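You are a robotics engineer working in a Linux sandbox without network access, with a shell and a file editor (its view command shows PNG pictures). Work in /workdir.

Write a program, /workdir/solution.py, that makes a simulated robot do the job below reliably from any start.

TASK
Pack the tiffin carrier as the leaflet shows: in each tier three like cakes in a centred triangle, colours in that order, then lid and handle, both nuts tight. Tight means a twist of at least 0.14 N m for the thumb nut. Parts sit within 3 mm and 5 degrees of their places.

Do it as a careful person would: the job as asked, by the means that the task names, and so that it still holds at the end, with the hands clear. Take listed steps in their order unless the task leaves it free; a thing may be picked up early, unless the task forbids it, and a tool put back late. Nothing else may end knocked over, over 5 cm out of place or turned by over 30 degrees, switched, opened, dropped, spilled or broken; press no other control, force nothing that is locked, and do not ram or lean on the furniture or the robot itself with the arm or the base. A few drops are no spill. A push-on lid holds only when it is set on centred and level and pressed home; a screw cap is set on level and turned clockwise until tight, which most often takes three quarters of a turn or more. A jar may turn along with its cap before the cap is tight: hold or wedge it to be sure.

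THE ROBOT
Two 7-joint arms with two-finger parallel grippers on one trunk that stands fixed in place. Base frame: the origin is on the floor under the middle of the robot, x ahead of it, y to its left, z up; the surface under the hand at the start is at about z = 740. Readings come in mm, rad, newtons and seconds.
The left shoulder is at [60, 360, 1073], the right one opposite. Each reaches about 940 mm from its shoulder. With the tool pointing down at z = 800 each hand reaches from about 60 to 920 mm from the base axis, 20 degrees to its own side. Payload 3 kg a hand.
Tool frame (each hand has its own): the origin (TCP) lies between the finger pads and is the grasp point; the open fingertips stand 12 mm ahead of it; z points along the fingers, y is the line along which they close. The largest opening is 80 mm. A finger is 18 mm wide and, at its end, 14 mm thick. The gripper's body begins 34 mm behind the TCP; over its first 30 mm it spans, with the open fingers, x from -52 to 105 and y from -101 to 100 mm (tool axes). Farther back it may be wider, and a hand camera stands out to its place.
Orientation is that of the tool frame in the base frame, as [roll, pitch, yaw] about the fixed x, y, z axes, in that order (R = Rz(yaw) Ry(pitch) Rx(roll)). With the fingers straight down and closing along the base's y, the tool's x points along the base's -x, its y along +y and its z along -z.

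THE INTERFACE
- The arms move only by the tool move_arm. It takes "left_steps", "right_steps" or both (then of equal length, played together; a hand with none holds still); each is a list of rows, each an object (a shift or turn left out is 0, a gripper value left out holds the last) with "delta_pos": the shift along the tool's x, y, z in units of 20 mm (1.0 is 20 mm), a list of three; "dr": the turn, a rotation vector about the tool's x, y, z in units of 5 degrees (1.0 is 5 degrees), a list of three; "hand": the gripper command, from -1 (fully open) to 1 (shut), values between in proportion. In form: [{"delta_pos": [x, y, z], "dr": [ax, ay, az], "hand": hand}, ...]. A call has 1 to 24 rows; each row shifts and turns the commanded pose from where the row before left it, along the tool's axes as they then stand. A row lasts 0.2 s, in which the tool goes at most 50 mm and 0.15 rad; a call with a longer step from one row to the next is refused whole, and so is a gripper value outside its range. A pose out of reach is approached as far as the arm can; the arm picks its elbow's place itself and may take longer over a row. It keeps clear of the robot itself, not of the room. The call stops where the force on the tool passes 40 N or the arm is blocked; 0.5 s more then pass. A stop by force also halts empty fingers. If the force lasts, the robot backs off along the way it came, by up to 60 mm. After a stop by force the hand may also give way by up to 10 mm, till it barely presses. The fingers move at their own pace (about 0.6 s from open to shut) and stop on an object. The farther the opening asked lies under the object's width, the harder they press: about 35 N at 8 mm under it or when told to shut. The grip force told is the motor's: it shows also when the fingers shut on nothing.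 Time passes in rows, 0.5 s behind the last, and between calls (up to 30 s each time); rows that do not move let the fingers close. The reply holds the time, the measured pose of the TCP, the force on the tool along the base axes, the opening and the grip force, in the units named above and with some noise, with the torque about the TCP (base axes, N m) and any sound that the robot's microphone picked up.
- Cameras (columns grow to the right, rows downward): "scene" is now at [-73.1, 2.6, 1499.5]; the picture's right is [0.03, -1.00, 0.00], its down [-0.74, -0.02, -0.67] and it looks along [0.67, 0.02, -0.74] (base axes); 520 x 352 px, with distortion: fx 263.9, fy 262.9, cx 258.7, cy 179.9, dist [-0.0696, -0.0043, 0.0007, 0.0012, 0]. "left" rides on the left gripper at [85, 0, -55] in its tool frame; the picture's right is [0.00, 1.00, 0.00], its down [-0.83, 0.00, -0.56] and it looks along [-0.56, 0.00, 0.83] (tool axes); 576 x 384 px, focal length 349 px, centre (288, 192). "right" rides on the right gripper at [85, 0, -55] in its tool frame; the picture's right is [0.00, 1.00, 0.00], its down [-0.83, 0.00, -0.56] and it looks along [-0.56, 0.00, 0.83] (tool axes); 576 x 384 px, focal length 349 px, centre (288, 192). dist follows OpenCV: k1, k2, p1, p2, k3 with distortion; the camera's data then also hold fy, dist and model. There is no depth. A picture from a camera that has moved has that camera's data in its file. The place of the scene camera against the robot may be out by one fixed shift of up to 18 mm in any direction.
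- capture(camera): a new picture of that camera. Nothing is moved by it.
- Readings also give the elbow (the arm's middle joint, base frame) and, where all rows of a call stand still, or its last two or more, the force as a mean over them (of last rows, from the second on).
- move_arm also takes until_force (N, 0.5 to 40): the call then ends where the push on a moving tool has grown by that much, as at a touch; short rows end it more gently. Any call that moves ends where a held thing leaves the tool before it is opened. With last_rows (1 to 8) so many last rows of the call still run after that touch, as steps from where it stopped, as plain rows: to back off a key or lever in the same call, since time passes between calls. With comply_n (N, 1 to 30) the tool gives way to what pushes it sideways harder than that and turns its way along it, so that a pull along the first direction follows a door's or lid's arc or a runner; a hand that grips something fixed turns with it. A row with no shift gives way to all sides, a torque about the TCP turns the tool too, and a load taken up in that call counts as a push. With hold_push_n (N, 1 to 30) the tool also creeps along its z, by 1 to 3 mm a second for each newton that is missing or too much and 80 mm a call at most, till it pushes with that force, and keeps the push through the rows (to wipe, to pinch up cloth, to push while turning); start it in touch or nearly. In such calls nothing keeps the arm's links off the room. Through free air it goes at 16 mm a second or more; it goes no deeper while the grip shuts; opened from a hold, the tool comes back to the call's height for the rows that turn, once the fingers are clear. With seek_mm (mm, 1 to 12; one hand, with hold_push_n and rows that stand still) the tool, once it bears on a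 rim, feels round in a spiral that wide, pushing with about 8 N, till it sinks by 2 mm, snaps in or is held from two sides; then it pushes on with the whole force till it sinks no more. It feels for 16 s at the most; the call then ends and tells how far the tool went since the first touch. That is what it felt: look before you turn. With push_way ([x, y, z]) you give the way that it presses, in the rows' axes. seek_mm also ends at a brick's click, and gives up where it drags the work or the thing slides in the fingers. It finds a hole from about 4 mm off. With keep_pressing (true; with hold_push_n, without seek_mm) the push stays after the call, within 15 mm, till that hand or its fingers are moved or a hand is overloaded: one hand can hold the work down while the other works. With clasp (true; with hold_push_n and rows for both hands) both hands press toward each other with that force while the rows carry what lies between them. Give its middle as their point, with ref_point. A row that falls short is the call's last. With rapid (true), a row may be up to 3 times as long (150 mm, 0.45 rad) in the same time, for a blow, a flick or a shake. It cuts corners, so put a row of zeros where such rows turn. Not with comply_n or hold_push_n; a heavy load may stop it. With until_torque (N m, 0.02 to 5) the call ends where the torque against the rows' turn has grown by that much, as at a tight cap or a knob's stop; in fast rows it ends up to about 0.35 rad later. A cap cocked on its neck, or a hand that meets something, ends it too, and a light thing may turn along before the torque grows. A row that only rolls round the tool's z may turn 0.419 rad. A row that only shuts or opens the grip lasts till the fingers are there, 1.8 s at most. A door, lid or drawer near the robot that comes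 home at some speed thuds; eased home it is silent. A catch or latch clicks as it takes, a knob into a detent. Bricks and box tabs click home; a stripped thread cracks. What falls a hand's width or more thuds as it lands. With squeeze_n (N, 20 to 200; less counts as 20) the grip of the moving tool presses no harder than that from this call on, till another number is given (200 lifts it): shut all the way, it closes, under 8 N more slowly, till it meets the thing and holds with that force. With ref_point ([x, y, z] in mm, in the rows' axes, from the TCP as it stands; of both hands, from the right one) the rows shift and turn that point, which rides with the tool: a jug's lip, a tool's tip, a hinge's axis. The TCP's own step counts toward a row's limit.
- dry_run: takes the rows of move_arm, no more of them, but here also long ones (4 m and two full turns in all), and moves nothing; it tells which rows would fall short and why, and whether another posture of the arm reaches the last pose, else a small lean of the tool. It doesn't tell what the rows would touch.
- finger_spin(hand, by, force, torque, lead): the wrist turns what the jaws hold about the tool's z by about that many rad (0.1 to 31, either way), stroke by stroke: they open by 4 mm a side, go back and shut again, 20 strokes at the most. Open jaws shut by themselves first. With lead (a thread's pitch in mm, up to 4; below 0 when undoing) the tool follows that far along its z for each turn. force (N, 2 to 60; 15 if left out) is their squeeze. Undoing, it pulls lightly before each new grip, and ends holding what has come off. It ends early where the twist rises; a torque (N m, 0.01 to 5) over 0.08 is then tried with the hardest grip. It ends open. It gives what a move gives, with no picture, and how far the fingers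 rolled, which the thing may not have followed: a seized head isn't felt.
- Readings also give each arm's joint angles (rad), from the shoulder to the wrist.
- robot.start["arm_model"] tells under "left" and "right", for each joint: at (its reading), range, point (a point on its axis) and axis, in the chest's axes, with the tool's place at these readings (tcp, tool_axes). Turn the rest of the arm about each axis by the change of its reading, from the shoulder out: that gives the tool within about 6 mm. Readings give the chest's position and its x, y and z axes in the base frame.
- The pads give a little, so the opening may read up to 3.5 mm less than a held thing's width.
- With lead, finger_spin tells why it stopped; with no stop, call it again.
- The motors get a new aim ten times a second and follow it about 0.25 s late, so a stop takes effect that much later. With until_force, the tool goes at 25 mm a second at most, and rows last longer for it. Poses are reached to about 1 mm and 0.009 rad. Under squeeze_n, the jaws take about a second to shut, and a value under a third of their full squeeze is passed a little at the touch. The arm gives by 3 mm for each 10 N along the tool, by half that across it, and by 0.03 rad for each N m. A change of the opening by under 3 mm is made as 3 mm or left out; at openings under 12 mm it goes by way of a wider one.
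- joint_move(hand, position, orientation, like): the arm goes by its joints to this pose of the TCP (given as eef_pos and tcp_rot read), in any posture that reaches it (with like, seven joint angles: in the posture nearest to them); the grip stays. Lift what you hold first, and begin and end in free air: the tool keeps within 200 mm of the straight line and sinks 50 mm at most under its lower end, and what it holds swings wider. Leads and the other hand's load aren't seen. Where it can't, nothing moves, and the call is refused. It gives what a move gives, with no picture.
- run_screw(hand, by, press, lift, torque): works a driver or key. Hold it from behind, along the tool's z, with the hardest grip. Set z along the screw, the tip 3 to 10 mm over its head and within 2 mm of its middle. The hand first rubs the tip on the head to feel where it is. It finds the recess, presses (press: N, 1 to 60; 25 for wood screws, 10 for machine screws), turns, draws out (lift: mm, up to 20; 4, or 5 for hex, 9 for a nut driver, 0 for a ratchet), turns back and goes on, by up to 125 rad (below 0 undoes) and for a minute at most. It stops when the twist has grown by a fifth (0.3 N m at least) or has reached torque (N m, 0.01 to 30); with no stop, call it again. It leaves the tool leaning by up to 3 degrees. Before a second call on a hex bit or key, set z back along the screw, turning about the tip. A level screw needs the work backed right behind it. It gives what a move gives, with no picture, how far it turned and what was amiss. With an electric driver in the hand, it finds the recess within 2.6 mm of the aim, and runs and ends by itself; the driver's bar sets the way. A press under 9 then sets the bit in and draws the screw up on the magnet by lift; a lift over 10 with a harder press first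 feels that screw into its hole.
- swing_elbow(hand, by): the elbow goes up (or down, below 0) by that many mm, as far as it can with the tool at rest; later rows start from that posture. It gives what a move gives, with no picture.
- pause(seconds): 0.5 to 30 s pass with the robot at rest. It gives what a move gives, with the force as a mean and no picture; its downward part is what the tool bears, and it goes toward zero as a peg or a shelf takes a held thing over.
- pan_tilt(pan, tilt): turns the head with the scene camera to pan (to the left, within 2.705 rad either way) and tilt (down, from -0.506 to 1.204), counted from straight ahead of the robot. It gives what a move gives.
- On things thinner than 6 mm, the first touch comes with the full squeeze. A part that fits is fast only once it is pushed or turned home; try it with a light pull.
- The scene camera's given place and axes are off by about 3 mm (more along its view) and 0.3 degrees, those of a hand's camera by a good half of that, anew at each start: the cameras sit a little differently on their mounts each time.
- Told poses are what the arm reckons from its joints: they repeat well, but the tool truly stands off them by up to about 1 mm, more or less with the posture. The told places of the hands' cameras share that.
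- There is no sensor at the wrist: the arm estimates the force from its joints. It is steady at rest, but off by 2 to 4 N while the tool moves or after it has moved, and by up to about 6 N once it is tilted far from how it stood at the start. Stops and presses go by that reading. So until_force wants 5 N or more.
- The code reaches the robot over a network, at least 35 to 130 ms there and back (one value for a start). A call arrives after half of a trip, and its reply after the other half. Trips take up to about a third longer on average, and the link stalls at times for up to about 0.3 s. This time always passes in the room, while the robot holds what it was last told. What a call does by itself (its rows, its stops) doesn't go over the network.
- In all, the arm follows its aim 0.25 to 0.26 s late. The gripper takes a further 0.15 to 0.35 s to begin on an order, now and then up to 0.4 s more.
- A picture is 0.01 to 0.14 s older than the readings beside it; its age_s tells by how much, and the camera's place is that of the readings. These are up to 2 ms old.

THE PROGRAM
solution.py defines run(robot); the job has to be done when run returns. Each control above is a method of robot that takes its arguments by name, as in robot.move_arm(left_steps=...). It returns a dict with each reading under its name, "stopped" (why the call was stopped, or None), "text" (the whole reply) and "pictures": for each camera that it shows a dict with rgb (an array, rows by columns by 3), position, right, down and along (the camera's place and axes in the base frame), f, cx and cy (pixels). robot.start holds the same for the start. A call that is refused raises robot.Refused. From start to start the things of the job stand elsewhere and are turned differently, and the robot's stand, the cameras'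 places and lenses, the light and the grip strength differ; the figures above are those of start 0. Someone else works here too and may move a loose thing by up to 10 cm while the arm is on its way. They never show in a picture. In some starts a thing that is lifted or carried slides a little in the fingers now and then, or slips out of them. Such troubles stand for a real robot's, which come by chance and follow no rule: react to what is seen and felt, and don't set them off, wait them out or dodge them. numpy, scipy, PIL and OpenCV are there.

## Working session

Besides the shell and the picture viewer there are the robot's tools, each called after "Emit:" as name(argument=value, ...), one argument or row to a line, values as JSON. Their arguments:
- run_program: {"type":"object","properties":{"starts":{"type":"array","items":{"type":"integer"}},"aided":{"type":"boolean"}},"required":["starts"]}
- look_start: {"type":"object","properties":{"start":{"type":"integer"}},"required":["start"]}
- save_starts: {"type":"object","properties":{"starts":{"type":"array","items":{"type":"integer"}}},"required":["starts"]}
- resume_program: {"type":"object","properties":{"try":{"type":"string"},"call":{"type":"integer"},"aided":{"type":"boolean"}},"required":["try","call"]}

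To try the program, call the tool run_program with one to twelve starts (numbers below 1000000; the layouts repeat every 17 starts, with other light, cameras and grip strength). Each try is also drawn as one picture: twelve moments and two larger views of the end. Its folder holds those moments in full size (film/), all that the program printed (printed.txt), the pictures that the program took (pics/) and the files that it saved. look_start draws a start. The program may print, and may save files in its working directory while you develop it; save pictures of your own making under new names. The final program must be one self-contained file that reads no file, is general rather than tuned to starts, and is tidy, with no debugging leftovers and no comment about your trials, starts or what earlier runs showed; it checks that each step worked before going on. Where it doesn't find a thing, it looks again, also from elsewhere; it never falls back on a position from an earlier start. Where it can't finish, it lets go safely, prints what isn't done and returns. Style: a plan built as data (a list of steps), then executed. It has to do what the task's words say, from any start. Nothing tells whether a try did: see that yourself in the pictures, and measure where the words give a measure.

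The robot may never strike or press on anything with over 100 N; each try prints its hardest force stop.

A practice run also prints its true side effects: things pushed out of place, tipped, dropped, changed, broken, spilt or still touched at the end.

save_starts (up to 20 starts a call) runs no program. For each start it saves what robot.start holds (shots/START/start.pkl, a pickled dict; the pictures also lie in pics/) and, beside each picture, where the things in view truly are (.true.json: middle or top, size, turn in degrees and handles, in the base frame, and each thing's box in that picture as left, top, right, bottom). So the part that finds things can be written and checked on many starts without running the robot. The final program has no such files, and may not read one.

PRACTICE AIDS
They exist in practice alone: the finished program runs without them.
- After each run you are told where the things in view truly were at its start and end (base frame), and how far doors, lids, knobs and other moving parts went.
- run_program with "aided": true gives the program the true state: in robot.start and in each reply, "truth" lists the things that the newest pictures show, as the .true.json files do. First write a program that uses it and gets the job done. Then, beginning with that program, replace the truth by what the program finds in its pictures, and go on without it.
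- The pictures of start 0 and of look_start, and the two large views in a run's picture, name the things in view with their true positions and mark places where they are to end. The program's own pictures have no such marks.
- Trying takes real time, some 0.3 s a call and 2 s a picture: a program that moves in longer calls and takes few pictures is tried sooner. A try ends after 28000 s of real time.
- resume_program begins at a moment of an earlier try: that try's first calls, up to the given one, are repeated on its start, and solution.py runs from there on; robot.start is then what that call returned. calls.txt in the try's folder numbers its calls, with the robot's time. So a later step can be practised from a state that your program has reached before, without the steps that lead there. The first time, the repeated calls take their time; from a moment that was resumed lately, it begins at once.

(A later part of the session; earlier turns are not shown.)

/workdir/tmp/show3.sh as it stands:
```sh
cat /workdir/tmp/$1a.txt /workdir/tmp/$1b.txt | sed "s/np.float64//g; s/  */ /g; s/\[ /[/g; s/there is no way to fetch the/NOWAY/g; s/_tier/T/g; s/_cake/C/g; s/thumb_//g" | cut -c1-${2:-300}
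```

```bash
cd /workdir; ps aux | grep -c "t83"; sh tmp/show3.sh base 160 | head -80; wc -l dev/p?_*.py
```

```text
3
(0, 1) ok 1250s cpu 71s site [642 102] strain 32 * nut[741 -332]>[700 -99] nut[859 352]>[759 359]
(2, 1) ok 1372s cpu 70s site [633 -7] strain 0 handle[578 -10]>[740 420] * SLIDE[633 -7]-45 redC[817 -42]>[740 -379] nut[791 -150]>[739 -199] nut[860 336]>[759 
(4, 1) ok 1543s cpu 82s site [556 -6] strain 0 redC[505 60]>[739 379] handle[568 38]>[580 340] * SLIDE[556 -6]+0 redC[515 -454]>[539 -539] greenC[832 15]>[720 1
(6, 1) ok 1353s cpu 53s site [678 7] strain 0 * SLIDE[678 7]-45 greenC[673 -448]>[759 -439] nut[880 469]>[759 439] nut[870 -296]>[760 -359]
(8, 1) ok 1340s cpu 66s site [649 -8] strain 0 redC[796 65]>[740 200] * yellowC[650 -168]>[720 200]
(10, 1) ok 1425s cpu 54s site [691 3] strain 0 redC[485 -266]>[700 219] * greenC[556 -467]>[540 -540] yellowC[492 -97]>[500 -60]
(12, 1) ok 1368s cpu 50s site [653 54] strain 0 handle[590 117]>[660 399] SLIDE[653 54]+0 * redC[701 -311]>[639 -500] nut[889 -66]>[779 -180]
(14, 1) ok 1298s cpu 46s site [702 22] strain 60 * SLIDE[702 22]-45 greenC[611 -275]>[679 239]
(16, 1) ok 1341s cpu 72s site [583 41] strain 0 SLIDE[583 41]+0 * greenC[538 -288]>[640 -180] yellowC[394 -399]>[640 -180]
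(18, 0) ok 1329s cpu 59s site [689 -12] strain 0 handle[586 55]>[620 319] SLIDE[689 -12]+0 yellowC[617 -452]>[620 -540] nut[857 364]>[580 200]
(20, 0) ok 1280s cpu 52s site [665 54] strain 0 handle[599 19]>[759 339] SLIDE[665 54]-45 nut[872 -74]>[540 -140]
(22, 0) ok 1451s cpu 57s site [600 136] strain 0 handle[536 142]>[580 420] SLIDE[600 136]+0 greenC[654 -235]>[739 -39] yellowC[842 35]>[740 -159] nut[855 440]>[
(24, 0) ok 1363s cpu 40s site [689 -8] strain 0 SLIDE[689 -8]+45 redC[529 -322]>[500 -199] greenC[892 -237]>[760 -379] nut[880 388]>[760 380]
(26, 0) ok 1258s cpu 60s site [576 54] strain 0 SLIDE[576 54]+0 greenC[499 -420]>[500 -500]
(28, 0) ok 1306s cpu 64s site [626 -81] strain 0 SLIDE[626 -81]+0 redC[502 -499]>[499 -599] nut[797 38]>[739 200]
(30, 0) ok 1229s cpu 68s site [556 51] strain 0 handle[511 57]>[760 399] SLIDE[556 51]+0
(32, 0) ok 1265s cpu 51s site [639 40] strain 0 greenC[611 -390]>[659 -460] nut[769 -47]>[740 -200]
(34, 0) ok 1239s cpu 66s site [601 95] strain 0 SLIDE[601 95]+0 nut[738 59]>[739 339]
(36, 0) ok 1376s cpu 50s site [690 17] strain 0 SLIDE[690 17]+0 redC[549 -197]>[500 -140] yellowC[680 -385]>[739 -499] nut[891 368]>[760 360]
(1, 1) ok 1320s cpu 71s site [629 90] strain 0 SLIDE[629 90]+0 * greenC[793 -45]>[720 -119]
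(3, 1) FAIL stand the frame within reach 314s cpu 104s site [839 248] strain 3427 greenT[812 325]>[620 499] SLIDE[779 208]+0 handle[614 94]>[779 400] greenC[873
(5, 1) ok 1280s cpu 72s site [650 117] strain 152 * nut[772 -10]>[739 319]
(7, 1) ok 1286s cpu 57s site [665 15] strain 0 SLIDE[665 15]+0 * yellowC[498 -397]>[620 240]
(9, 1) ok 1472s cpu 129s site [612 123] strain 0 lid[577 361]>[580 399] * SLIDE[692 223]+45 pinkT[789 -77]>[540 700] nut[873 99]>[780 20] handle[562 168]>[540 5
(11, 1) ok 1454s cpu 84s site [642 -37] strain 0 SLIDE[642 -37]+0 * redC[446 -286]>[720 199] yellowC[605 -327]>[459 -100] nut[750 -51]>[739 -279]
(13, 1) ok 1269s cpu 76s site [611 147] strain 77 handle[588 144]>[740 460] SLIDE[611 147]-45 *
(15, 1) ok 1705s cpu 68s site [679 42] strain 0 handle[622 52]>[639 339] SLIDE[679 42]+0 * yellowC[660 -280]>[540 -79] yellowC[661 -165]>[780 220] greenC[771 -1
(17, 0) ok 1472s cpu 83s site [682 41] strain 6 SLIDE[802 -58]+0 greenC[864 79]>[660 399] handle[596 67]>[619 540] SLIDE[682 41]+45 greenC[538 -290]>[760 259] n
(19, 0) ok 1326s cpu 57s site [675 -25] strain 0 handle[583 25]>[540 139] SLIDE[675 -25]+0 greenC[482 -162]>[740 200] nut[876 -365]>[760 -359]
(21, 0) ok 1277s cpu 51s site [639 106] strain 35 redC[441 -300]>[640 340] nut[677 -275]>[680 -120]
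(23, 0) ok 1302s cpu 67s site [622 111] strain 0 SLIDE[622 111]+0 greenC[487 -348]>[679 -100] nut[763 2]>[700 -100]
(25, 0) ok 1338s cpu 46s site [676 -15] strain 0 greenC[489 -334]>[480 -99] yellowC[505 -435]>[540 -539] handle[584 27]>[580 179]
(27, 0) ok 1253s cpu 45s site [630 107] strain 0 SLIDE[630 107]+0 redC[454 -25]>[640 340]
(29, 0) ok 1350s cpu 41s site [703 2] strain 0 handle[619 -4]>[640 380] SLIDE[703 2]+0 redC[707 -296]>[720 -540] nut[939 361]>[759 360]
(31, 0) ok 1476s cpu 66s site [612 115] strain 0 greenC[543 101]>[540 520] SLIDE[612 115]-45 yellowC[852 8]>[740 -99] yellowC[650 -170]>[740 -60] nut[807 144]>[
(33, 0) ok 1281s cpu 44s site [680 25] strain 0 SLIDE[680 25]-45 greenC[442 -249]>[460 0]
   15 dev/p0_head.py
  158 dev/p1_geom.py
  250 dev/p2_parts.py
  263 dev/p3_fit.py
  205 dev/p4_arm.py
  224 dev/p5_room.py
  455 dev/p6_hands.py
  298 dev/p7_pack.py
   48 dev/p8_plan.py
 1916 total
```

```bash
cd /workdir; cat dev/p0_head.py dev/p1_geom.py dev/p2_parts.py
```

```text
"""Packs the tiffin carrier in the order of its leaflet.

Lengths are in mm and angles in degrees. A pose is a 4 x 4 matrix in the base frame. A part's own
origin is the middle of its underside, with x along the line through its two holes or rods.
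"""
import functools
import itertools
import math
from collections import Counter, namedtuple

import cv2
import numpy as np
from scipy.spatial import ConvexHull, cKDTree
from scipy.spatial.transform import Rotation


# ---------------------------------------------------------------- geometry

UP = np.array([0.0, 0.0, 1.0])


def vec(*values):
    return np.array(values, float)


def norm(v):
    return np.sqrt(np.einsum('...i,...i', v, v))


def level_distance(a, b):
    return norm((a - b)[..., :2])


def unit(v):
    return v / np.maximum(norm(v), 1e-9)[..., None]


def wrap(angle, period=360.0):
    return (angle + period / 2) % period - period / 2


def bearing(v):
    return math.degrees(math.atan2(v[1], v[0]))


def toward(angle):
    return vec(math.cos(math.radians(angle)), math.sin(math.radians(angle)), 0)


def pose(place=(0, 0, 0), yaw=0.0, pitch=0.0, roll=0.0):
    matrix = np.eye(4)
    matrix[:3, :3] = Rotation.from_euler('xyz', [roll, pitch, yaw], degrees=True).as_matrix()
    matrix[:3, 3] = place
    return matrix


def tool_pose(place, heading=0.0, lean=0.0):
    """Fingers down, the hand's camera facing `heading`, the fingertips leant that way by `lean`."""
    return pose(place, heading, -lean) @ np.diag([-1.0, 1.0, -1.0, 1.0])


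def heading_of(tool):
    return bearing(tool[:3, 1]) - 90


def place_of(matrix):
    return matrix[:3, 3].copy()


def yaw_of(matrix):
    return bearing(matrix[:3, 0])


def tilt_of(matrix):
    return math.degrees(math.acos(min(1.0, abs(matrix[2, 2]))))


def levelled(matrix):
    return pose(place_of(matrix), yaw_of(matrix))


def shifted(matrix, by):
    return pose(by) @ matrix


def raised(matrix, by):
    return shifted(matrix, by * UP)


def nudged(matrix, twist):
    """The pose shifted by twist[:3] and turned about its own origin by twist[3:] (rad, base axes)."""
    result = matrix.copy()
    result[:3, :3] = Rotation.from_rotvec(twist[3:]).as_matrix() @ matrix[:3, :3]
    result[:3, 3] += twist[:3]
    return result


def twist_between(start, end):
    turn = Rotation.from_matrix(end[:3, :3] @ start[:3, :3].T).as_rotvec()
    return np.r_[end[:3, 3] - start[:3, 3], turn]


def inverse(matrix):
    return np.linalg.inv(matrix)


def carried(matrix, points):
    return np.asarray(points, float) @ matrix[:3, :3].T + matrix[:3, 3]


def circle(radius, height, count, centre=(0, 0)):
    angle = (np.arange(count) + 0.5) * 2 * np.pi / count
    return np.c_[centre[0] + radius * np.cos(angle), centre[1] + radius * np.sin(angle), np.full(count, height)]


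# A solid is a box, or an upright cylinder with an optional bore; a shape is a list of solids.
Solid = namedtuple('Solid', 'centre half bore')


def box(x, y, z):
    spans = np.sort(np.array([x, y, z], float))
    return Solid(spans.mean(1), (spans[:, 1] - spans[:, 0]) / 2, None)


def drum(radius, z, centre=(0, 0), bore=0.0):
    return Solid(vec(*centre, (z[0] + z[1]) / 2), vec(radius, radius, abs(z[1] - z[0]) / 2), bore)


def distance_to(shape, points):
    """Signed distance from points to a shape."""
    least, (x, y, z) = np.full(points.shape[:-1], np.inf), np.moveaxis(points, -1, 0)
    for centre, half, bore in shape:
        if bore is None:
            over = [np.abs(x - centre[0]) - half[0], np.abs(y - centre[1]) - half[1]]
        else:
            radial = np.hypot(x - centre[0], y - centre[1])
            over = [np.maximum(radial - half[0], bore - radial) if bore else radial - half[0]]
        over = np.array([*over, np.abs(z - centre[2]) - half[2]])
        least = np.minimum(least, np.sqrt((np.maximum(over, 0) ** 2).sum(0)) + np.minimum(over.max(0), 0))
    return least


def hidden_by(shape, points, eye, shrink):
    """Which points' lines of sight pass through the shape, taken `shrink` smaller all round."""
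    ways, hidden = eye - points + 1e-9, np.zeros(len(points), bool)
    for centre, half, bore in shape:
        start, half = points - centre, np.maximum(half - shrink, 0)
        crossings = (np.array([-half, half])[:, None] - start) / ways
        enter = np.maximum(crossings.min(0).max(1), 2 / norm(ways))
        leave = np.minimum(crossings.max(0).min(1), 1)
        through = enter < leave
        if bore is not None:
            nearest = np.clip(-(start * ways)[:, :2].sum(1) / norm(ways[:, :2]) ** 2, enter, leave)
            radial = norm(start[:, :2] + np.array([nearest, enter, leave])[..., None] * ways[:, :2])
            through &= (radial[0] < half[0]) & (radial.max(0) > bore + shrink)
        hidden |= through
    return hidden


def skin_of(shape, spacing=4.0):
    """Points spread over a shape's surface."""
    clouds = []
    for centre, half, bore in shape:
        axes = [np.linspace(-h, h, int(2 * h / spacing) + 2) for h in half]
        grid = np.stack(np.meshgrid(*axes), -1).reshape(-1, 3)
        if bore is None:
            clouds.append(centre + grid[np.isclose(np.abs(grid), half).any(1)])
            continue
        radial = np.hypot(grid[:, 0], grid[:, 1])
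        clouds.append(centre + grid[np.isclose(grid[:, 2], half[2]) & (radial < half[0]) & (radial > bore)])
        clouds += [centre + circle(r, z, int(6.3 * r / spacing) + 4) for r in (half[0], bore) if r for z in axes[2]]
    return np.vstack(clouds)



# ---------------------------------------------------------------- the parts

TABLE = 740.0
HOLES = (-79.0, 79.0)
ROD_TOP, DISH_FLOOR, DISH_RIM = 180.0, 8.0, 12.0
TIER_RIM, TIER_FLOOR, EAR_UNDER, EAR_TOP = 47.0, 8.0, 34.0, 39.0
TIER_PITCH, HANDLE_SEAT, NUT_START, THREAD_PITCH = 42.0, 164.0, 176.0, 1.0
KNOB_TOP, BAR_TOP, NUT_TOP, TRAY_TOP = 30.0, 5.0, 14.0, 6.0
ON_ITS_SIDE = pose(11.3 * UP, roll=-94)

# An edge is a run of points with tangents, the part lying to the left as the camera sees it. Its
# tint weighs red, green and blue so that the left side is the higher; ANY takes every contrast.
Edge = namedtuple('Edge', 'points tangents tint')
ANY, LIGHT = vec(0, 0, 0), vec(0.58, 0.58, 0.58)


def ring(radius, height, eye, centre=(0, 0), tint=ANY, hole=False, side=0, spacing=3.0):
    """A level circle; side 1 keeps the arc that faces the eye, side -1 the far arc."""
    points = circle(radius, height, max(20, int(6.3 * radius / spacing)), centre)
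    outward = unit((points - vec(*centre, height)))
    keep = side * (unit(eye - points) * outward).sum(1) >= 0.05 * abs(side)
    return Edge(points[keep], np.cross(UP, outward[keep]) * (-1 if hole else 1), tint)


def line(start, end, tint=ANY, spacing=2.0):
    start, end = vec(*start), vec(*end)
    count = max(2, int(norm(end - start) / spacing))
    share = (np.arange(count)[:, None] + 0.5) / count
    return Edge(start + share * (end - start), np.tile(unit(end - start), (count, 1)), tint)


def flanks(radius, z, eye, centre=(0, 0), tint=ANY, spacing=2.0):
    """The two outlines of an upright cylinder."""
    middle = vec(*centre, 0)
    away = (eye - middle)[:2]
    spread = math.degrees(math.acos(min(1.0, radius / norm(away))))
    right, left = (middle + radius * toward(bearing(away) + sign * spread) for sign in (1, -1))
    return [line(right + z[0] * UP, right + z[1] * UP, tint, spacing),
            line(left + z[1] * UP, left + z[0] * UP, tint, spacing)]


def outline(profile, eye, tint):
    """The silhouette of a convex turned shape, given as (radius, height) pairs."""
    points = np.vstack([circle(radius, height, 60) for radius, height in profile])
    ahead = unit(points.mean(0) - eye)
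    right = unit(np.cross(ahead, UP + vec(1e-3, 0, 0)))
    rays = points - eye
    flat = np.c_[rays @ right, rays @ np.cross(right, ahead)] / (rays @ ahead)[:, None]
    corners = points[ConvexHull(flat).vertices]
    steps = np.roll(corners, -1, 0) - corners
    counts = np.ceil(norm(steps) / 2.5).astype(int)
    share = np.concatenate([(np.arange(n) + 0.5) / n for n in counts])[:, None]
    return Edge(np.repeat(corners, counts, 0) + share * np.repeat(steps, counts, 0),
                np.repeat(unit(steps), counts, 0), tint)


def frame_edges(eye):
    edges = [ring(64.9, DISH_RIM, eye), ring(61.4, DISH_RIM - 0.4, eye, hole=True, side=-1)]
    for x in HOLES:
        corners = [np.sign(x) * vec(along, across, 0) + 4.5 * UP
                   for along, across in ((67, -11), (90, -11), (90, 11), (67, 11))]
        edges += [line(a, b) for a, b in zip(corners, corners[1:])]
        edges += flanks(3.1, (8, ROD_TOP - 24), eye, (x, 0), spacing=4)
        edges += flanks(3.0, (ROD_TOP - 22, ROD_TOP - 2), eye, (x, 0), spacing=0.8)
        edges.append(ring(2.0, ROD_TOP, eye, (x, 0), side=-1))
    return edges


def tier_edges(eye):
    close = norm(eye - TIER_RIM * UP) < 130
    step = 1.2 if close else 3.0
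    edges = [ring(64.0, TIER_RIM, eye, side=-1), ring(64.0, TIER_RIM - 0.3, eye, tint=LIGHT, side=1, spacing=step),
             ring(61.0, TIER_RIM, eye, tint=LIGHT, hole=True), *flanks(64.0, (6, TIER_RIM - 4), eye, spacing=step)]
    if close:
        edges.append(ring(64.4, TIER_RIM - 2, eye, tint=-LIGHT, side=1, spacing=step))
    for x in HOLES:
        ear = ring(9.5, EAR_TOP, eye, (x, 0), spacing=1.2)
        free = np.abs(ear.points[:, 0]) > abs(x) - 6
        edges += [Edge(ear.points[free], ear.tangents[free], ANY),
                  ring(4.45, EAR_TOP, eye, (x, 0), hole=True, spacing=0.9)]
    return edges


def lid_edges(eye):
    return [ring(65.3, 7.2, eye, tint=vec(-0.3, 0.9, 0.3)), ring(17.9, 28.5, eye, tint=-LIGHT, side=-1, spacing=2),
            ring(16.7, 15.0, eye, tint=-LIGHT, side=1, spacing=2), *flanks(17.6, (18, 27), eye, tint=-LIGHT)]


def handle_edges(eye):
    corners = [(x, y, BAR_TOP) for x, y in ((-91, -11), (91, -11), (91, 11), (-91, 11), (-91, -11))]
    edges = [line(a, b) for a, b in zip(corners, corners[1:])]
    for s in (-1, 1):
        edges += [line((36.8 * s, -8 * s, 41.5), (36.8 * s, 8 * s, 41.5), LIGHT, spacing=1),
                  line((34.3 * s, 8 * s, 41.5), (34.3 * s, -8 * s, 41.5), LIGHT, spacing=1)]
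    return edges + [ring(4.5, BAR_TOP, eye, (x, 0), hole=True, spacing=0.8) for x in HOLES]


def fallen_handle_edges(eye):
    edges = []
    for x, y, z in (((-91, 91), -11, (0, BAR_TOP)), ((-37, -34), -8, (8, 41.7)), ((34, 37), -8, (8, 41.7))):
        corners = carried(ON_ITS_SIDE, [(x[i], y, z[k]) for i, k in ((0, 0), (1, 0), (1, 1), (0, 1), (0, 0))])
        edges += [line(a, b, LIGHT) for a, b in zip(corners, corners[1:])]
    return edges


def nut_edges(eye):
    return [ring(12.8, NUT_TOP, eye, tint=ANY if norm(eye) < 130 else vec(0.4, 0.8, -0.45), spacing=1.5),
            ring(3.0, NUT_TOP, eye, tint=vec(0.7, 0.7, 0), hole=True, spacing=0.8)]


def ang_ku_edges(eye):
    return [outline([(17.7, 0.6), (18.4, 7.4), (17.1, 14.2), (9.6, 20.5)], eye, vec(0.7, -0.7, -0.1))]


def pandan_edges(eye):
    return [outline([(15.5, 0.1), (18.6, 16.9), (16.4, 20.0)], eye, vec(-0.55, 0.8, -0.25)),
            outline([(9.6, 17.9), (8.3, 21.5)], eye, vec(0.6, 0.3, 0.75))]


def apam_edges(eye):
    return [outline([(17.8, 14.5), (18.8, 17.3), (15.0, 23.8)], eye, vec(0.4, 0.4, -0.8))]


# Bounds on log(red / green), log(blue / green) and green in a balanced picture.
COLOURS = {
    'table': ((0.22, -0.42, 30), (0.42, -0.16, 160)),
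    'steel': ((-0.03, -0.21, 95), (0.14, 0.08, 999)),
    'slate': ((-0.22, -0.06, 20), (0.04, 0.25, 125)),
    'mint': ((-0.50, -0.45, 45), (-0.07, -0.06, 999)),
    'pink': ((0.22, -0.10, 40), (0.70, 0.18, 999)),
    'cream': ((0.02, -0.56, 70), (0.20, -0.21, 999)),
    'brass': ((0.22, -3.00, 55), (0.48, -0.68, 150)),
    'red': ((0.70, -1.00, 5), (3.00, 0.35, 999)),
    'leaf': ((-1.20, -2.00, 20), (-0.18, -0.45, 999)),
    'yellow': ((-0.02, -3.00, 105), (0.28, -0.70, 999)),
}

# A patch is a level solid of which some share, all or none, shows a colour from above.
Patch = namedtuple('Patch', 'colour solid share')


def disc(colour, height, radius, bore=0.0, share=1.0):
    return Patch(colour, drum(radius, (height - 1, height + 1), bore=bore), share)


def strip(colour, height, x, y, share=1.0):
    return Patch(colour, box(x, y, (height - 1, height + 1)), share)


class Kind:
    """What a sort of thing looks like. Turned by `period` it looks the same; 0 stands for round."""

    def __init__(self, name, shape, patches, edges=None, period=0, yaws=(0,), roughness=0.0):
        self.name, self.shape, self.patches, self.edges = name, shape, patches, edges
        self.period, self.yaws, self.roughness = period, yaws, roughness
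        self.skin = skin_of(shape, 4.0 if edges else 8.0)
        self.radius, self.height = norm(self.skin[:, :2]).max(), self.skin[:, 2].max()


def tier_kind(name, colour):
    shape = [drum(64, (0, TIER_FLOOR)), drum(64, (0, TIER_RIM), bore=61),
             *(drum(9.5, (EAR_UNDER, EAR_TOP), (x, 0), bore=4.45) for x in HOLES)]
    patches = [disc(colour, TIER_RIM, 61, 45), disc(colour, TIER_RIM, 78, 68, share=0), disc('slate', 28, 14, share=0)]
    return Kind(name, shape, patches, tier_edges, period=180)


def cake_kind(name, height, edges, patches, roughness):
    return Kind(name, [drum(18.5, (0, height - 5)), drum(9, (0, height))], patches, edges, roughness=roughness)


FRAME = Kind('frame', [drum(65, (0, DISH_FLOOR)), drum(65, (0, DISH_RIM), bore=61), box((-90, 90), (-11, 11), (0, 4.5)),
                       *(drum(3, (0, ROD_TOP), (x, 0)) for x in HOLES)],
             [disc('steel', 10, 58), disc('table', 10, 82, 70)], frame_edges, period=180)
GREEN_TIER, PINK_TIER = tier_kind('green tier', 'mint'), tier_kind('pink tier', 'pink')
CREAM_TIER = tier_kind('cream tier', 'cream')
LID = Kind('lid', [drum(65, (0, 7)), drum(48, (0, 11)), drum(28, (0, 14)), drum(17, (0, KNOB_TOP))],
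           [disc('mint', 10, 60, 36), disc('slate', 28, 14)], lid_edges)
HANDLE = Kind('handle', [box((-91, 91), (-11, 11), (0, BAR_TOP)), box((-37, 37), (-8, 8), (28, 43.5)),
                         *(box((s * 34, s * 37), (-8, 8), (0, 41.7)) for s in (-1, 1))],
              [strip('steel', 5, (55, 89), (-9, 9)), strip('steel', 5, (-89, -55), (-9, 9)),
               strip('steel', 5, (-89, 89), (15, 23), share=0), strip('steel', 5, (-89, 89), (-23, -15), share=0),
               strip('steel', 36, (-28, 28), (-4, 4), share=0)], handle_edges, period=180, yaws=range(0, 180, 5))
FALLEN_HANDLE = Kind('handle', [box((-91, 91), (0, 6), (0, 22)), box((-37, 37), (6, 44), (0, 17))],
                     [strip('steel', 22, (-89, 89), (-3, 9), 0.4), strip('steel', 22, (-89, 89), (-19, -11), 0),
                      *(strip('steel', 18, (s * 31, s * 40), (12, 41), 0.25) for s in (-1, 1)),
                      strip('table', 18, (-89, 89), (14, 60), 0.6), strip('table', 22, (-89, 89), (-30, -11), 0.6)],
                     fallen_handle_edges, period=360, yaws=range(0, 360, 5))
NUT = Kind('thumb nut', [drum(13, (0, NUT_TOP))], [disc('brass', 13, 10.5, 5), disc('brass', 13, 22, 16, share=0)],
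           nut_edges, roughness=0.15)
ANG_KU = cake_kind('red cake', 22, ang_ku_edges, [disc('red', 16, 14), disc('red', 16, 27, 22, share=0)], 0.4)
PANDAN = cake_kind('green cake', 23, pandan_edges, [disc('steel', 25, 5), disc('leaf', 23, 17, 12.5)], 0.4)
APAM = cake_kind('yellow cake', 26, apam_edges, [disc('yellow', 24, 15), disc('yellow', 24, 27, 22, share=0)], 0.7)
TRAY = Kind('tray', [box((-66, 66), (-166, 166), (0, TRAY_TOP))],
            [strip('leaf', 6, (-58, 58), (-158, 158)), strip('table', 6, (-66, 66), (-166, 166), share=0)],
            yaws=range(-20, 21, 2))
LEAFLET = Kind('leaflet', [box((0.577 * z - 4, 0.577 * z + 16), (-215, 215), (z, z + 18)) for z in range(0, 270, 18)],
               [strip('steel', 14, (2, 14), (-205, 205)), strip('steel', 90, (40, 64), (-205, 205)),
                strip('table', 0, (-24, -6), (-205, 205))], yaws=range(-20, 21, 2))
CARRIER = Kind('carrier', [drum(65, (0, 145)), box((-91, 91), (-11, 11), (0, 4.5)), box((-37, 37), (-8, 8), (145, 208)),
                           *(drum(11, (0, ROD_TOP), (x, 0)) for x in HOLES)], [])
CAKES, TIERS = (ANG_KU, PANDAN, APAM), (GREEN_TIER, PINK_TIER, CREAM_TIER)
FALLEN = {HANDLE: FALLEN_HANDLE}
STOCK = {TRAY: 1, LEAFLET: 1, FRAME: 1, LID: 1, HANDLE: 1, **dict.fromkeys(TIERS, 1), NUT: 2, **dict.fromkeys(CAKES, 3)}


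class Thing:
    """One thing in the room; `support` is the share of its edges that the last fit found."""

    def __init__(self, kind, where):
        self.kind, self.pose = kind, where.copy()
        self.support, self.seen = 0.0, 0

    @property
    def place(self):
        return place_of(self.pose)

    @property
    def skin(self):
        return carried(self.pose, self.kind.skin)

    @property
    def confirmed(self):
        return self.seen >= 20 and self.support > (0.3 if self.kind in CAKES else 0.6)

    def distance(self, points):
        return distance_to(self.kind.shape, carried(inverse(self.pose), points))


HAND_CORNERS = [(x, side * y, z) for x, y, z in ((109, 14, -45), (-52, 18, -41), (19, 101, -34), (-19, 101, -34))
                for side in (-1, 1)]


@functools.cache
def hand_shape(gap):
    """The gripper and wrist in the tool frame, with the fingers `gap` apart."""
    shape = [box((-18.5, 18.5), (-101, 101), (-100, -34)), box((-22, 22), (0, 101), (-100, -55)),
             box((-26, 26), (-55, 55), (-100, -34)), drum(34, (-110, -65)), drum(45, (-260, -100)),
             box((-32, 32), (0, 92), (-160, -88)), box((-39, 39), (0, 55), (-160, -95)), drum(26, (-145, -103), (-45, 45)),
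             box((-8, 8), (-108, -40), (-122, -80)), box((-52, -25), (-18, 18), (-82, -41)),
             box((71, 109), (-14, 14), (-83, -45)), box((25, 80), (-6, 6), (-96, -66))]
    return shape + finger_shape(gap)


def finger_shape(gap):
    sections = ((9, 0, 15, (-7, 12)), (9.5, 6, 19, (-14, -7)), (10, 10, 22.2, (-19, -14)),
                (10, 11, 24.2, (-24, -19)), (10.5, 12, 26, (-34, -24)))
    return [box((-half, half), (s * (gap / 2 + inner), s * (gap / 2 + outer)), z)
            for half, inner, outer, z in sections for s in (-1, 1)]
```

```bash
cd /workdir; cat dev/p7_pack.py dev/p8_plan.py
```

```text
# ---------------------------------------------------------------- packing

# How far a thing may be off in a fit: a part of the carrier, one just set down, one in the hand.
NUDGED, JUST_SET, CAKE_SET = (1.5, 0.4, 0.1, 0.5), (3, 2, 1, 2), (3, 0.02, 0.1, 1)
IN_HAND, CAKE_IN_HAND = (2, 2, 1.5, 3), (0.02, 3, 0.1, 1)
THREADING_TRIES = [(0, 0, 0), (0, 0, 0), (1.3, 0, 0), (-1.3, 0, 0), (0, 1.3, 0), (0, -1.3, 0)]
STROKE, TIGHT, TIGHT_ENOUGH = 114.0, 0.2, 0.16


class Packer(Site):
    """Builds the carrier up, one part at a time."""

    def __init__(self, robot):
        super().__init__(robot)
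        self.retaken = set()

    def find_parts(self):
        for shift in ((0, 0, 0), (-40, 60, -30), (30, -70, 10)):
            self.survey(vec(*shift))
            if self.packed:
                self.find_carrier()
            if not self.missing():
                return
        raise Trouble('not found: ' + ', '.join(self.missing()))

    def gauge_cameras(self):
        for arm in self.arms:
            big = [thing for thing in self.things if thing.kind in (FRAME, *TIERS)]
            self.calibrate(arm, min(big, key=lambda thing: level_distance(thing.place, arm.shoulder) + 50 * self.whim()))

    def ready_frame(self):
        self.make_room()
        frame = self.one(FRAME)
        for arm in self.arms:
            self.calibrate(arm, frame)
        if toward(yaw_of(frame.pose) + 90)[0] < 0:
            frame.pose = frame.pose @ pose(yaw=180)
        self.packed, self.site = [frame], Thing(CARRIER, frame.pose)

    def find_carrier(self):
        """Finds the carrier anew, and any cake that has fallen into its top tier."""
        top = self.carrier()[-1]
        arm = self.nearest_arm(top.place)
        views = [self.look_at(arm, top.place + 30 * UP, 300, aside * arm.sign, -25) for aside in (10, -80)]
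        chart = Chart(views, top.place - 200, top.place + 200)
        found = next(self.recognise(top.kind, chart, self.others(*self.packed), top.place[2]), None)
        if found:
            self.follow(top, found.pose)
        for kind in CAKES if top.kind in TIERS else ():
            for cake in self.recognise(kind, chart, self.things, top.place[2] + TIER_FLOOR):
                if kind.name in self.missing() and level_distance(cake.place, top.place) < 50:
                    self.things.append(cake)
                    self.packed.append(cake)
        self.inspect(arm)

    def recover(self):
        """Frees both hands and takes stock afresh; an empty frame may have to be drawn near again."""
        self.restlessness = 3.0
        self.withdraw()
        unfilled = len(self.packed) == 1
        if unfilled:
            self.packed = []
        self.find_parts()
        for kind, fallen_kind in FALLEN.items():
            for fallen in self.loose(fallen_kind):
                self.stand_up(fallen, kind)
        if unfilled:
            self.ready_frame()

    def carrier(self):
        """The parts by which the carrier's place is told: the frame, and the topmost big part on it."""
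        parts = [thing for thing in self.packed if thing.kind in (*TIERS, LID, HANDLE)]
        return [self.one(FRAME)] + sorted(parts, key=lambda part: part.place[2])[-1:]

    def follow(self, part, where, but=()):
        """Shifts and turns the packed things over the table so that this part comes to `where`."""
        turn = wrap(yaw_of(where) - yaw_of(part.pose), 180) if part.kind.period else 0
        change = pose(place_of(where) * (1, 1, 0), turn) @ pose(-part.place * (1, 1, 0))
        for thing in self.packed:
            if thing not in but:
                thing.pose = change @ thing.pose

    def fit_carrier(self, views, fresh=()):
        """Measures the carrier anew, together with fresh parts that have just been set on it."""
        parts = [part for part in self.carrier() if part not in fresh]
        frame, top, trial = parts[0], parts[-1], Thing(parts[-1].kind, parts[-1].pose)
        search(trial, views[:1], self.others(top), side=7)
        if norm(trial.place - top.place) > 1.2:
            self.follow(top, trial.pose)
        if top.kind is HANDLE and len(views) > 1:
            fit({top: JUST_SET}, views, self.others(top), view_spread=0.2)
            self.follow(frame, top.pose, but=self.others(frame))
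            search(frame, views, self.others(frame), side=1.5, yaw=1)
        for thing in fresh:
            if thing.kind in CAKES:
                self.ground(thing)
            search(thing, views[:1], self.others(thing), side=6)
        freedom = {**dict.fromkeys(parts, NUDGED), **{thing: CAKE_SET if thing.kind in CAKES else JUST_SET for thing in fresh}}
        before = Thing(top.kind, top.pose)
        fit(freedom, views, self.others(*freedom), view_spread=0.2)
        self.follow(before, top.pose, but=freedom)
        LOG('carrier', self.arms[0], *freedom)  # DEV
        if not top.confirmed:
            raise Trouble('the carrier is not where it was')

    def inspect(self, arm, fresh=()):
        top = self.carrier()[-1].place * (1, 1, 0.5) + (TABLE + ROD_TOP) / 2 * UP
        self.fit_carrier([self.look_at(arm, top, 230, aside * arm.sign, -22) for aside in (10, -80)], fresh)

    def sight_load(self, arm):
        """Measures how the load sits in the fingers; returns the view and how far the load had tipped."""
        self.check_grip(arm)
        view, load = arm.look(), arm.load
        kept, slid = Thing(load.kind, load.pose), Thing(load.kind, load.pose)
        search_in_hand(slid, view, GRIPS[load.kind].play)
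        for trial in (kept, slid):
            fit({trial: CAKE_IN_HAND if load.kind in CAKES else IN_HAND}, [view])
        best = slid if slid.seen > 1.15 * kept.seen else kept
        LOG('sight', arm, load, kept, slid)  # DEV
        if not best.confirmed:
            raise Trouble(f'the {load.kind.name} cannot be made out in the hand')
        tipped = math.degrees(norm(twist_between(load.pose, best.pose)[3:]))
        load.pose = best.pose
        arm.take_up(load)
        return view, tipped

    def thread(self, arm, over_seat):
        """Gets the load's holes over the tips of the rods, taking aim anew and a little aside after each miss."""
        load = arm.load
        meeting = ROD_TOP - (EAR_UNDER if load.kind in TIERS else 0)

        def sunk():
            return arm.place[2] < over_seat(meeting - 2)[2, 3]

        for aside in THREADING_TRIES:
            aside = carried(pose(yaw=heading_of(arm.pose)), aside)
            arm.settle(shifted(over_seat(meeting + 7), aside), within=0.45)
            LOG('aligned', arm, twist_between(arm.pose, over_seat(meeting + 7)) * [1, 1, 1, 57, 57, 57])  # DEV
            caught = arm.press(shifted(over_seat(meeting - 7), aside), 6 if load.kind is NUT else 8, stride=2)
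            level = self.sight_load(arm)[1] < 2.5
            LOG('engaged', arm, caught, load)  # DEV
            if level and load.kind is not NUT and not caught:
                return
            if level and load.kind is NUT and caught:
                if not sunk():
                    # A turn under a light push lets the nut find the thread, which then holds it.
                    turned = arm.pose @ pose(yaw=math.copysign(40, arm.wrist_turn(arm.pose)))
                    arm.play(arm.rows(turned, stride=16) + [{}], hold_push_n=6)
                    LOG('twisted', arm, load)  # DEV
                if sunk():
                    return
            arm.move(over_seat(meeting + 18), stride=8)
            self.fit_carrier([self.sight_load(arm)[0]])
        raise Trouble(f'the {load.kind.name} does not go onto the rods')

    def put(self, arm, base, seat):
        """Brings the load over its seat, aligns it by sight and lowers it there."""
        load, frame = arm.load, self.one(FRAME)

        def over_seat(height):
            goal = levelled(base.pose) @ seat
            return raised(goal, frame.place[2] + height - goal[2, 3]) @ inverse(arm.hold)

        self.travel(arm, over_seat(ROD_TOP + 18))
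        self.fit_carrier([self.sight_load(arm)[0]])
        if load.kind.period or load.kind is NUT:
            self.thread(arm, over_seat)
        else:
            arm.settle(over_seat(ROD_TOP + 4), within=0.8)
            arm.move(over_seat(base.place[2] - frame.place[2] + TIER_RIM + 12), stride=15)
            self.fit_carrier([self.sight_load(arm)[0]])
        if load.kind is not NUT:
            self.lower(arm, levelled(base.pose) @ seat)
        LOG('seated', arm, carried(inverse(base.pose), load.place))  # DEV
        self.let_go(arm)
        load.pose = levelled(base.pose) @ pose(place_of(seat))
        self.packed.append(load)

    def bring(self, things, base, seats):
        """Takes the handiest of these things to the handiest of these seats; returns the arm that did it."""
        kind = things[0].kind

        def way_from(where, thing, seat):
            return self.transfer(thing, where, [levelled(base.pose) @ pose(seat)], GRIPS[kind].fine)

        def direct_way(thing, seat):
            return None if self.on_tray_edge(thing) else way_from(thing.pose, thing, seat)

        thing, seat = min(itertools.product(things, seats), key=lambda pair: getattr(direct_way(*pair), 'cost', np.inf))
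        for _ in range(4):
            way = direct_way(thing, seat)
            if way and (kind.period or kind is NUT):
                self.inspect(way.arm)
            way = way and self.take(thing, lambda: direct_way(thing, seat))
            if way:
                self.packed = [other for other in self.packed if other is not thing]
                self.lift(way.arm)
                self.put(way.arm, base, pose(seat, yaw_of(way.goal) - yaw_of(base.pose)))
                return way.arm
            if thing in self.packed:
                break
            LOG('staging', self.arms[0], thing)  # DEV
            self.clear_way(thing, {})
            if not direct_way(thing, seat):
                self.set_aside(thing, {}, suits=lambda spot: way_from(spot, thing, seat))
        raise Trouble(f'no arm can pack the {kind.name}')

    def fill(self, kind, base_kind, seats):
        """Brings things of a kind to their seats on the base until each seat is seen to be filled."""
        base = self.one(base_kind)

        def sits(thing, seat):
            miss = carried(inverse(levelled(base.pose)), thing.place) - seat
            tolerance = 2.7 if thing in self.retaken else 2.2
            return thing.confirmed and norm(miss[:2]) < tolerance and abs(miss[2]) < 2.5 and tilt_of(thing.pose) < 3

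        placed = self.packed_of(kind)
        if placed:
            self.inspect(self.nearest_arm(base.place), placed)
        for _ in range(len(seats) + 5):
            strays = [thing for thing in placed if not any(sits(thing, seat) for seat in seats)]
            empty = [seat for seat in seats if not any(sits(thing, seat) for thing in placed)]
            LOG('fill', self.arms[0], kind.name, [np.round(carried(inverse(levelled(base.pose)), t.place), 1).tolist() for t in placed], len(strays))  # DEV
            if not empty:
                return
            if strays:
                empty = [min(empty, key=lambda seat: norm(carried(base.pose, seat) - strays[0].place))]
                self.retaken.add(strays[0])
            arm = self.bring(strays[:1] or self.loose(kind), base, empty)
            placed = self.packed_of(kind)
            self.inspect(arm, placed)
        raise Trouble(f'a {kind.name} does not stay in its place')

    def sight_nut(self, arm, nut, tool):
        """Measures a nut, and the carrier that may have turned along with it; returns its height over the handle."""
        views, handle, known = [], self.one(HANDLE), nut.place
        for turn in (STROKE, 0):
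            self.travel(arm, raised(tool @ pose(yaw=turn), 45))
            views.append(arm.look())
        search(nut, views, side=7)
        turned = Thing(HANDLE, shifted(handle.pose, nut.place - known))
        search(turned, views, [nut], yaw=30, pivot=nut.place)
        search(turned, views, [nut], side=2, yaw=1)
        fit({nut: (3, 5, 1, 1), turned: JUST_SET}, views, view_spread=0.2)
        LOG('nut', arm, nut, turned)  # DEV
        if not nut.confirmed:
            self.packed.remove(nut)
        if not (nut.confirmed and turned.confirmed):
            raise Trouble('the thumb nut is not seen on its rod')
        self.follow(handle, turned.pose, but=[nut])
        return nut.place[2] - turned.place[2] - BAR_TOP

    def screw_down(self, arm, nut, grasp, turns):
        """Turns a nut stroke by stroke until it stalls twice running; after so many turns it must be down."""
        start, turned, stalls = nut.pose, 0.0, 0
        while stalls < 2:
            if turned > turns + 2:
                raise Trouble('the thumb nut does not grow tight')
            arm.move(grasp())
            reply = arm.call('finger_spin', hand=arm.side, by=math.radians(STROKE), lead=THREAD_PITCH,
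                             torque=TIGHT if turned < turns + 0.5 else TIGHT_ENOUGH)
            LOG('stroke', arm, reply['fingers rolled'], reply['stopped'])  # DEV
            if reply['stopped'] and 'twist' not in reply['stopped']:
                raise Trouble(f'the thumb nut cannot be turned: {reply["stopped"]}')
            stalls = stalls + 1 if reply['stopped'] else 0
            turned += reply['fingers rolled'] / math.tau
            nut.pose = raised(start, -THREAD_PITCH * min(turned, turns - 1))

    def fasten(self, x):
        """Sets a nut on the rod at x and turns it tight, in strokes that keep the fingers off the handle."""
        frame = self.one(FRAME)

        def nut_on_rod():
            rod = carried(frame.pose, (x, 0, 0))
            return next((nut for nut in self.packed_of(NUT) if level_distance(nut.place, rod) < 20), None)

        def stroke_start(heading):
            return tool_pose(nut.place + NUT_GRIP * UP, heading + STROKE / 2)

        if not nut_on_rod():
            self.bring(self.loose(NUT), frame, [vec(x, 0, NUT_START)])
        nut = nut_on_rod()
        arm, heading = max(itertools.product(self.arms, (yaw_of(frame.pose), yaw_of(frame.pose) + 180)),
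                           key=lambda way: min(way[0].ease(stroke_start(way[1] - turn)) for turn in (0, STROKE / 2, STROKE)))
        grasp = functools.partial(stroke_start, heading)
        self.make_way_for(arm)
        arm.set_gap(GRIPS[NUT].opened)
        height = self.sight_nut(arm, nut, grasp())
        arm.settle(raised(grasp(), 15), within=0.8)
        if arm.press(grasp(), 8):
            raise Trouble('the fingers met something above the thumb nut')
        arm.settle(grasp())
        self.screw_down(arm, nut, grasp, height / THREAD_PITCH)
        arm.move(raised(arm.pose, 45), stride=12)
        if self.sight_nut(arm, nut, grasp()) > 2.5:
            raise Trouble('the thumb nut is not down on the handle')


# ---------------------------------------------------------------- the plan

Step = namedtuple('Step', 'name action arguments', defaults=[()])
TRIANGLE = [26 * toward(angle) + TIER_FLOOR * UP for angle in (90, 210, 330)]
TRIES = 8

PLAN = [
    Step('find the parts', Packer.find_parts),
    Step('gauge the hand cameras', Packer.gauge_cameras),
    Step('stand the frame within reach', Packer.ready_frame),
    Step('green tier onto the rods', Packer.fill, (GREEN_TIER, FRAME, [DISH_FLOOR * UP])),
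    Step('three red cakes', Packer.fill, (ANG_KU, GREEN_TIER, TRIANGLE)),
    Step('pink tier onto the rods', Packer.fill, (PINK_TIER, FRAME, [(DISH_FLOOR + TIER_PITCH) * UP])),
    Step('three green cakes', Packer.fill, (PANDAN, PINK_TIER, TRIANGLE)),
    Step('cream tier onto the rods', Packer.fill, (CREAM_TIER, FRAME, [(DISH_FLOOR + 2 * TIER_PITCH) * UP])),
    Step('three yellow cakes', Packer.fill, (APAM, CREAM_TIER, TRIANGLE)),
    Step('lid', Packer.fill, (LID, CREAM_TIER, [TIER_PITCH * UP])),
    Step('handle', Packer.fill, (HANDLE, FRAME, [HANDLE_SEAT * UP])),
    Step('first thumb nut', Packer.fasten, (HOLES[0],)),
    Step('second thumb nut', Packer.fasten, (HOLES[1],)),
]
LAST_STEP = Step('hands clear', Packer.withdraw)


def carry_out(packer, step):
    """Does a step, taking stock afresh after each setback; returns whether it got done."""
    TAG[0] = step.name  # DEV
    for setbacks in range(TRIES):
        try:
            if setbacks:
                packer.recover()
            step.action(packer, *step.arguments)
            return True
        except Trouble as trouble:
            print(f'{step.name}: {trouble}')
            note('TROUBLE', packer.arms[0].readings['time'], trouble)  # DEV
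    return False


def run(robot):
    packer = Packer(robot)
    ROOM.append(packer)  # DEV
    undone = list(itertools.dropwhile(functools.partial(carry_out, packer), PLAN))
    if not carry_out(packer, LAST_STEP):
        undone.append(LAST_STEP)
    print('Not done: ' + ', '.join(step.name for step in undone) if undone else 'The carrier is packed.')
```

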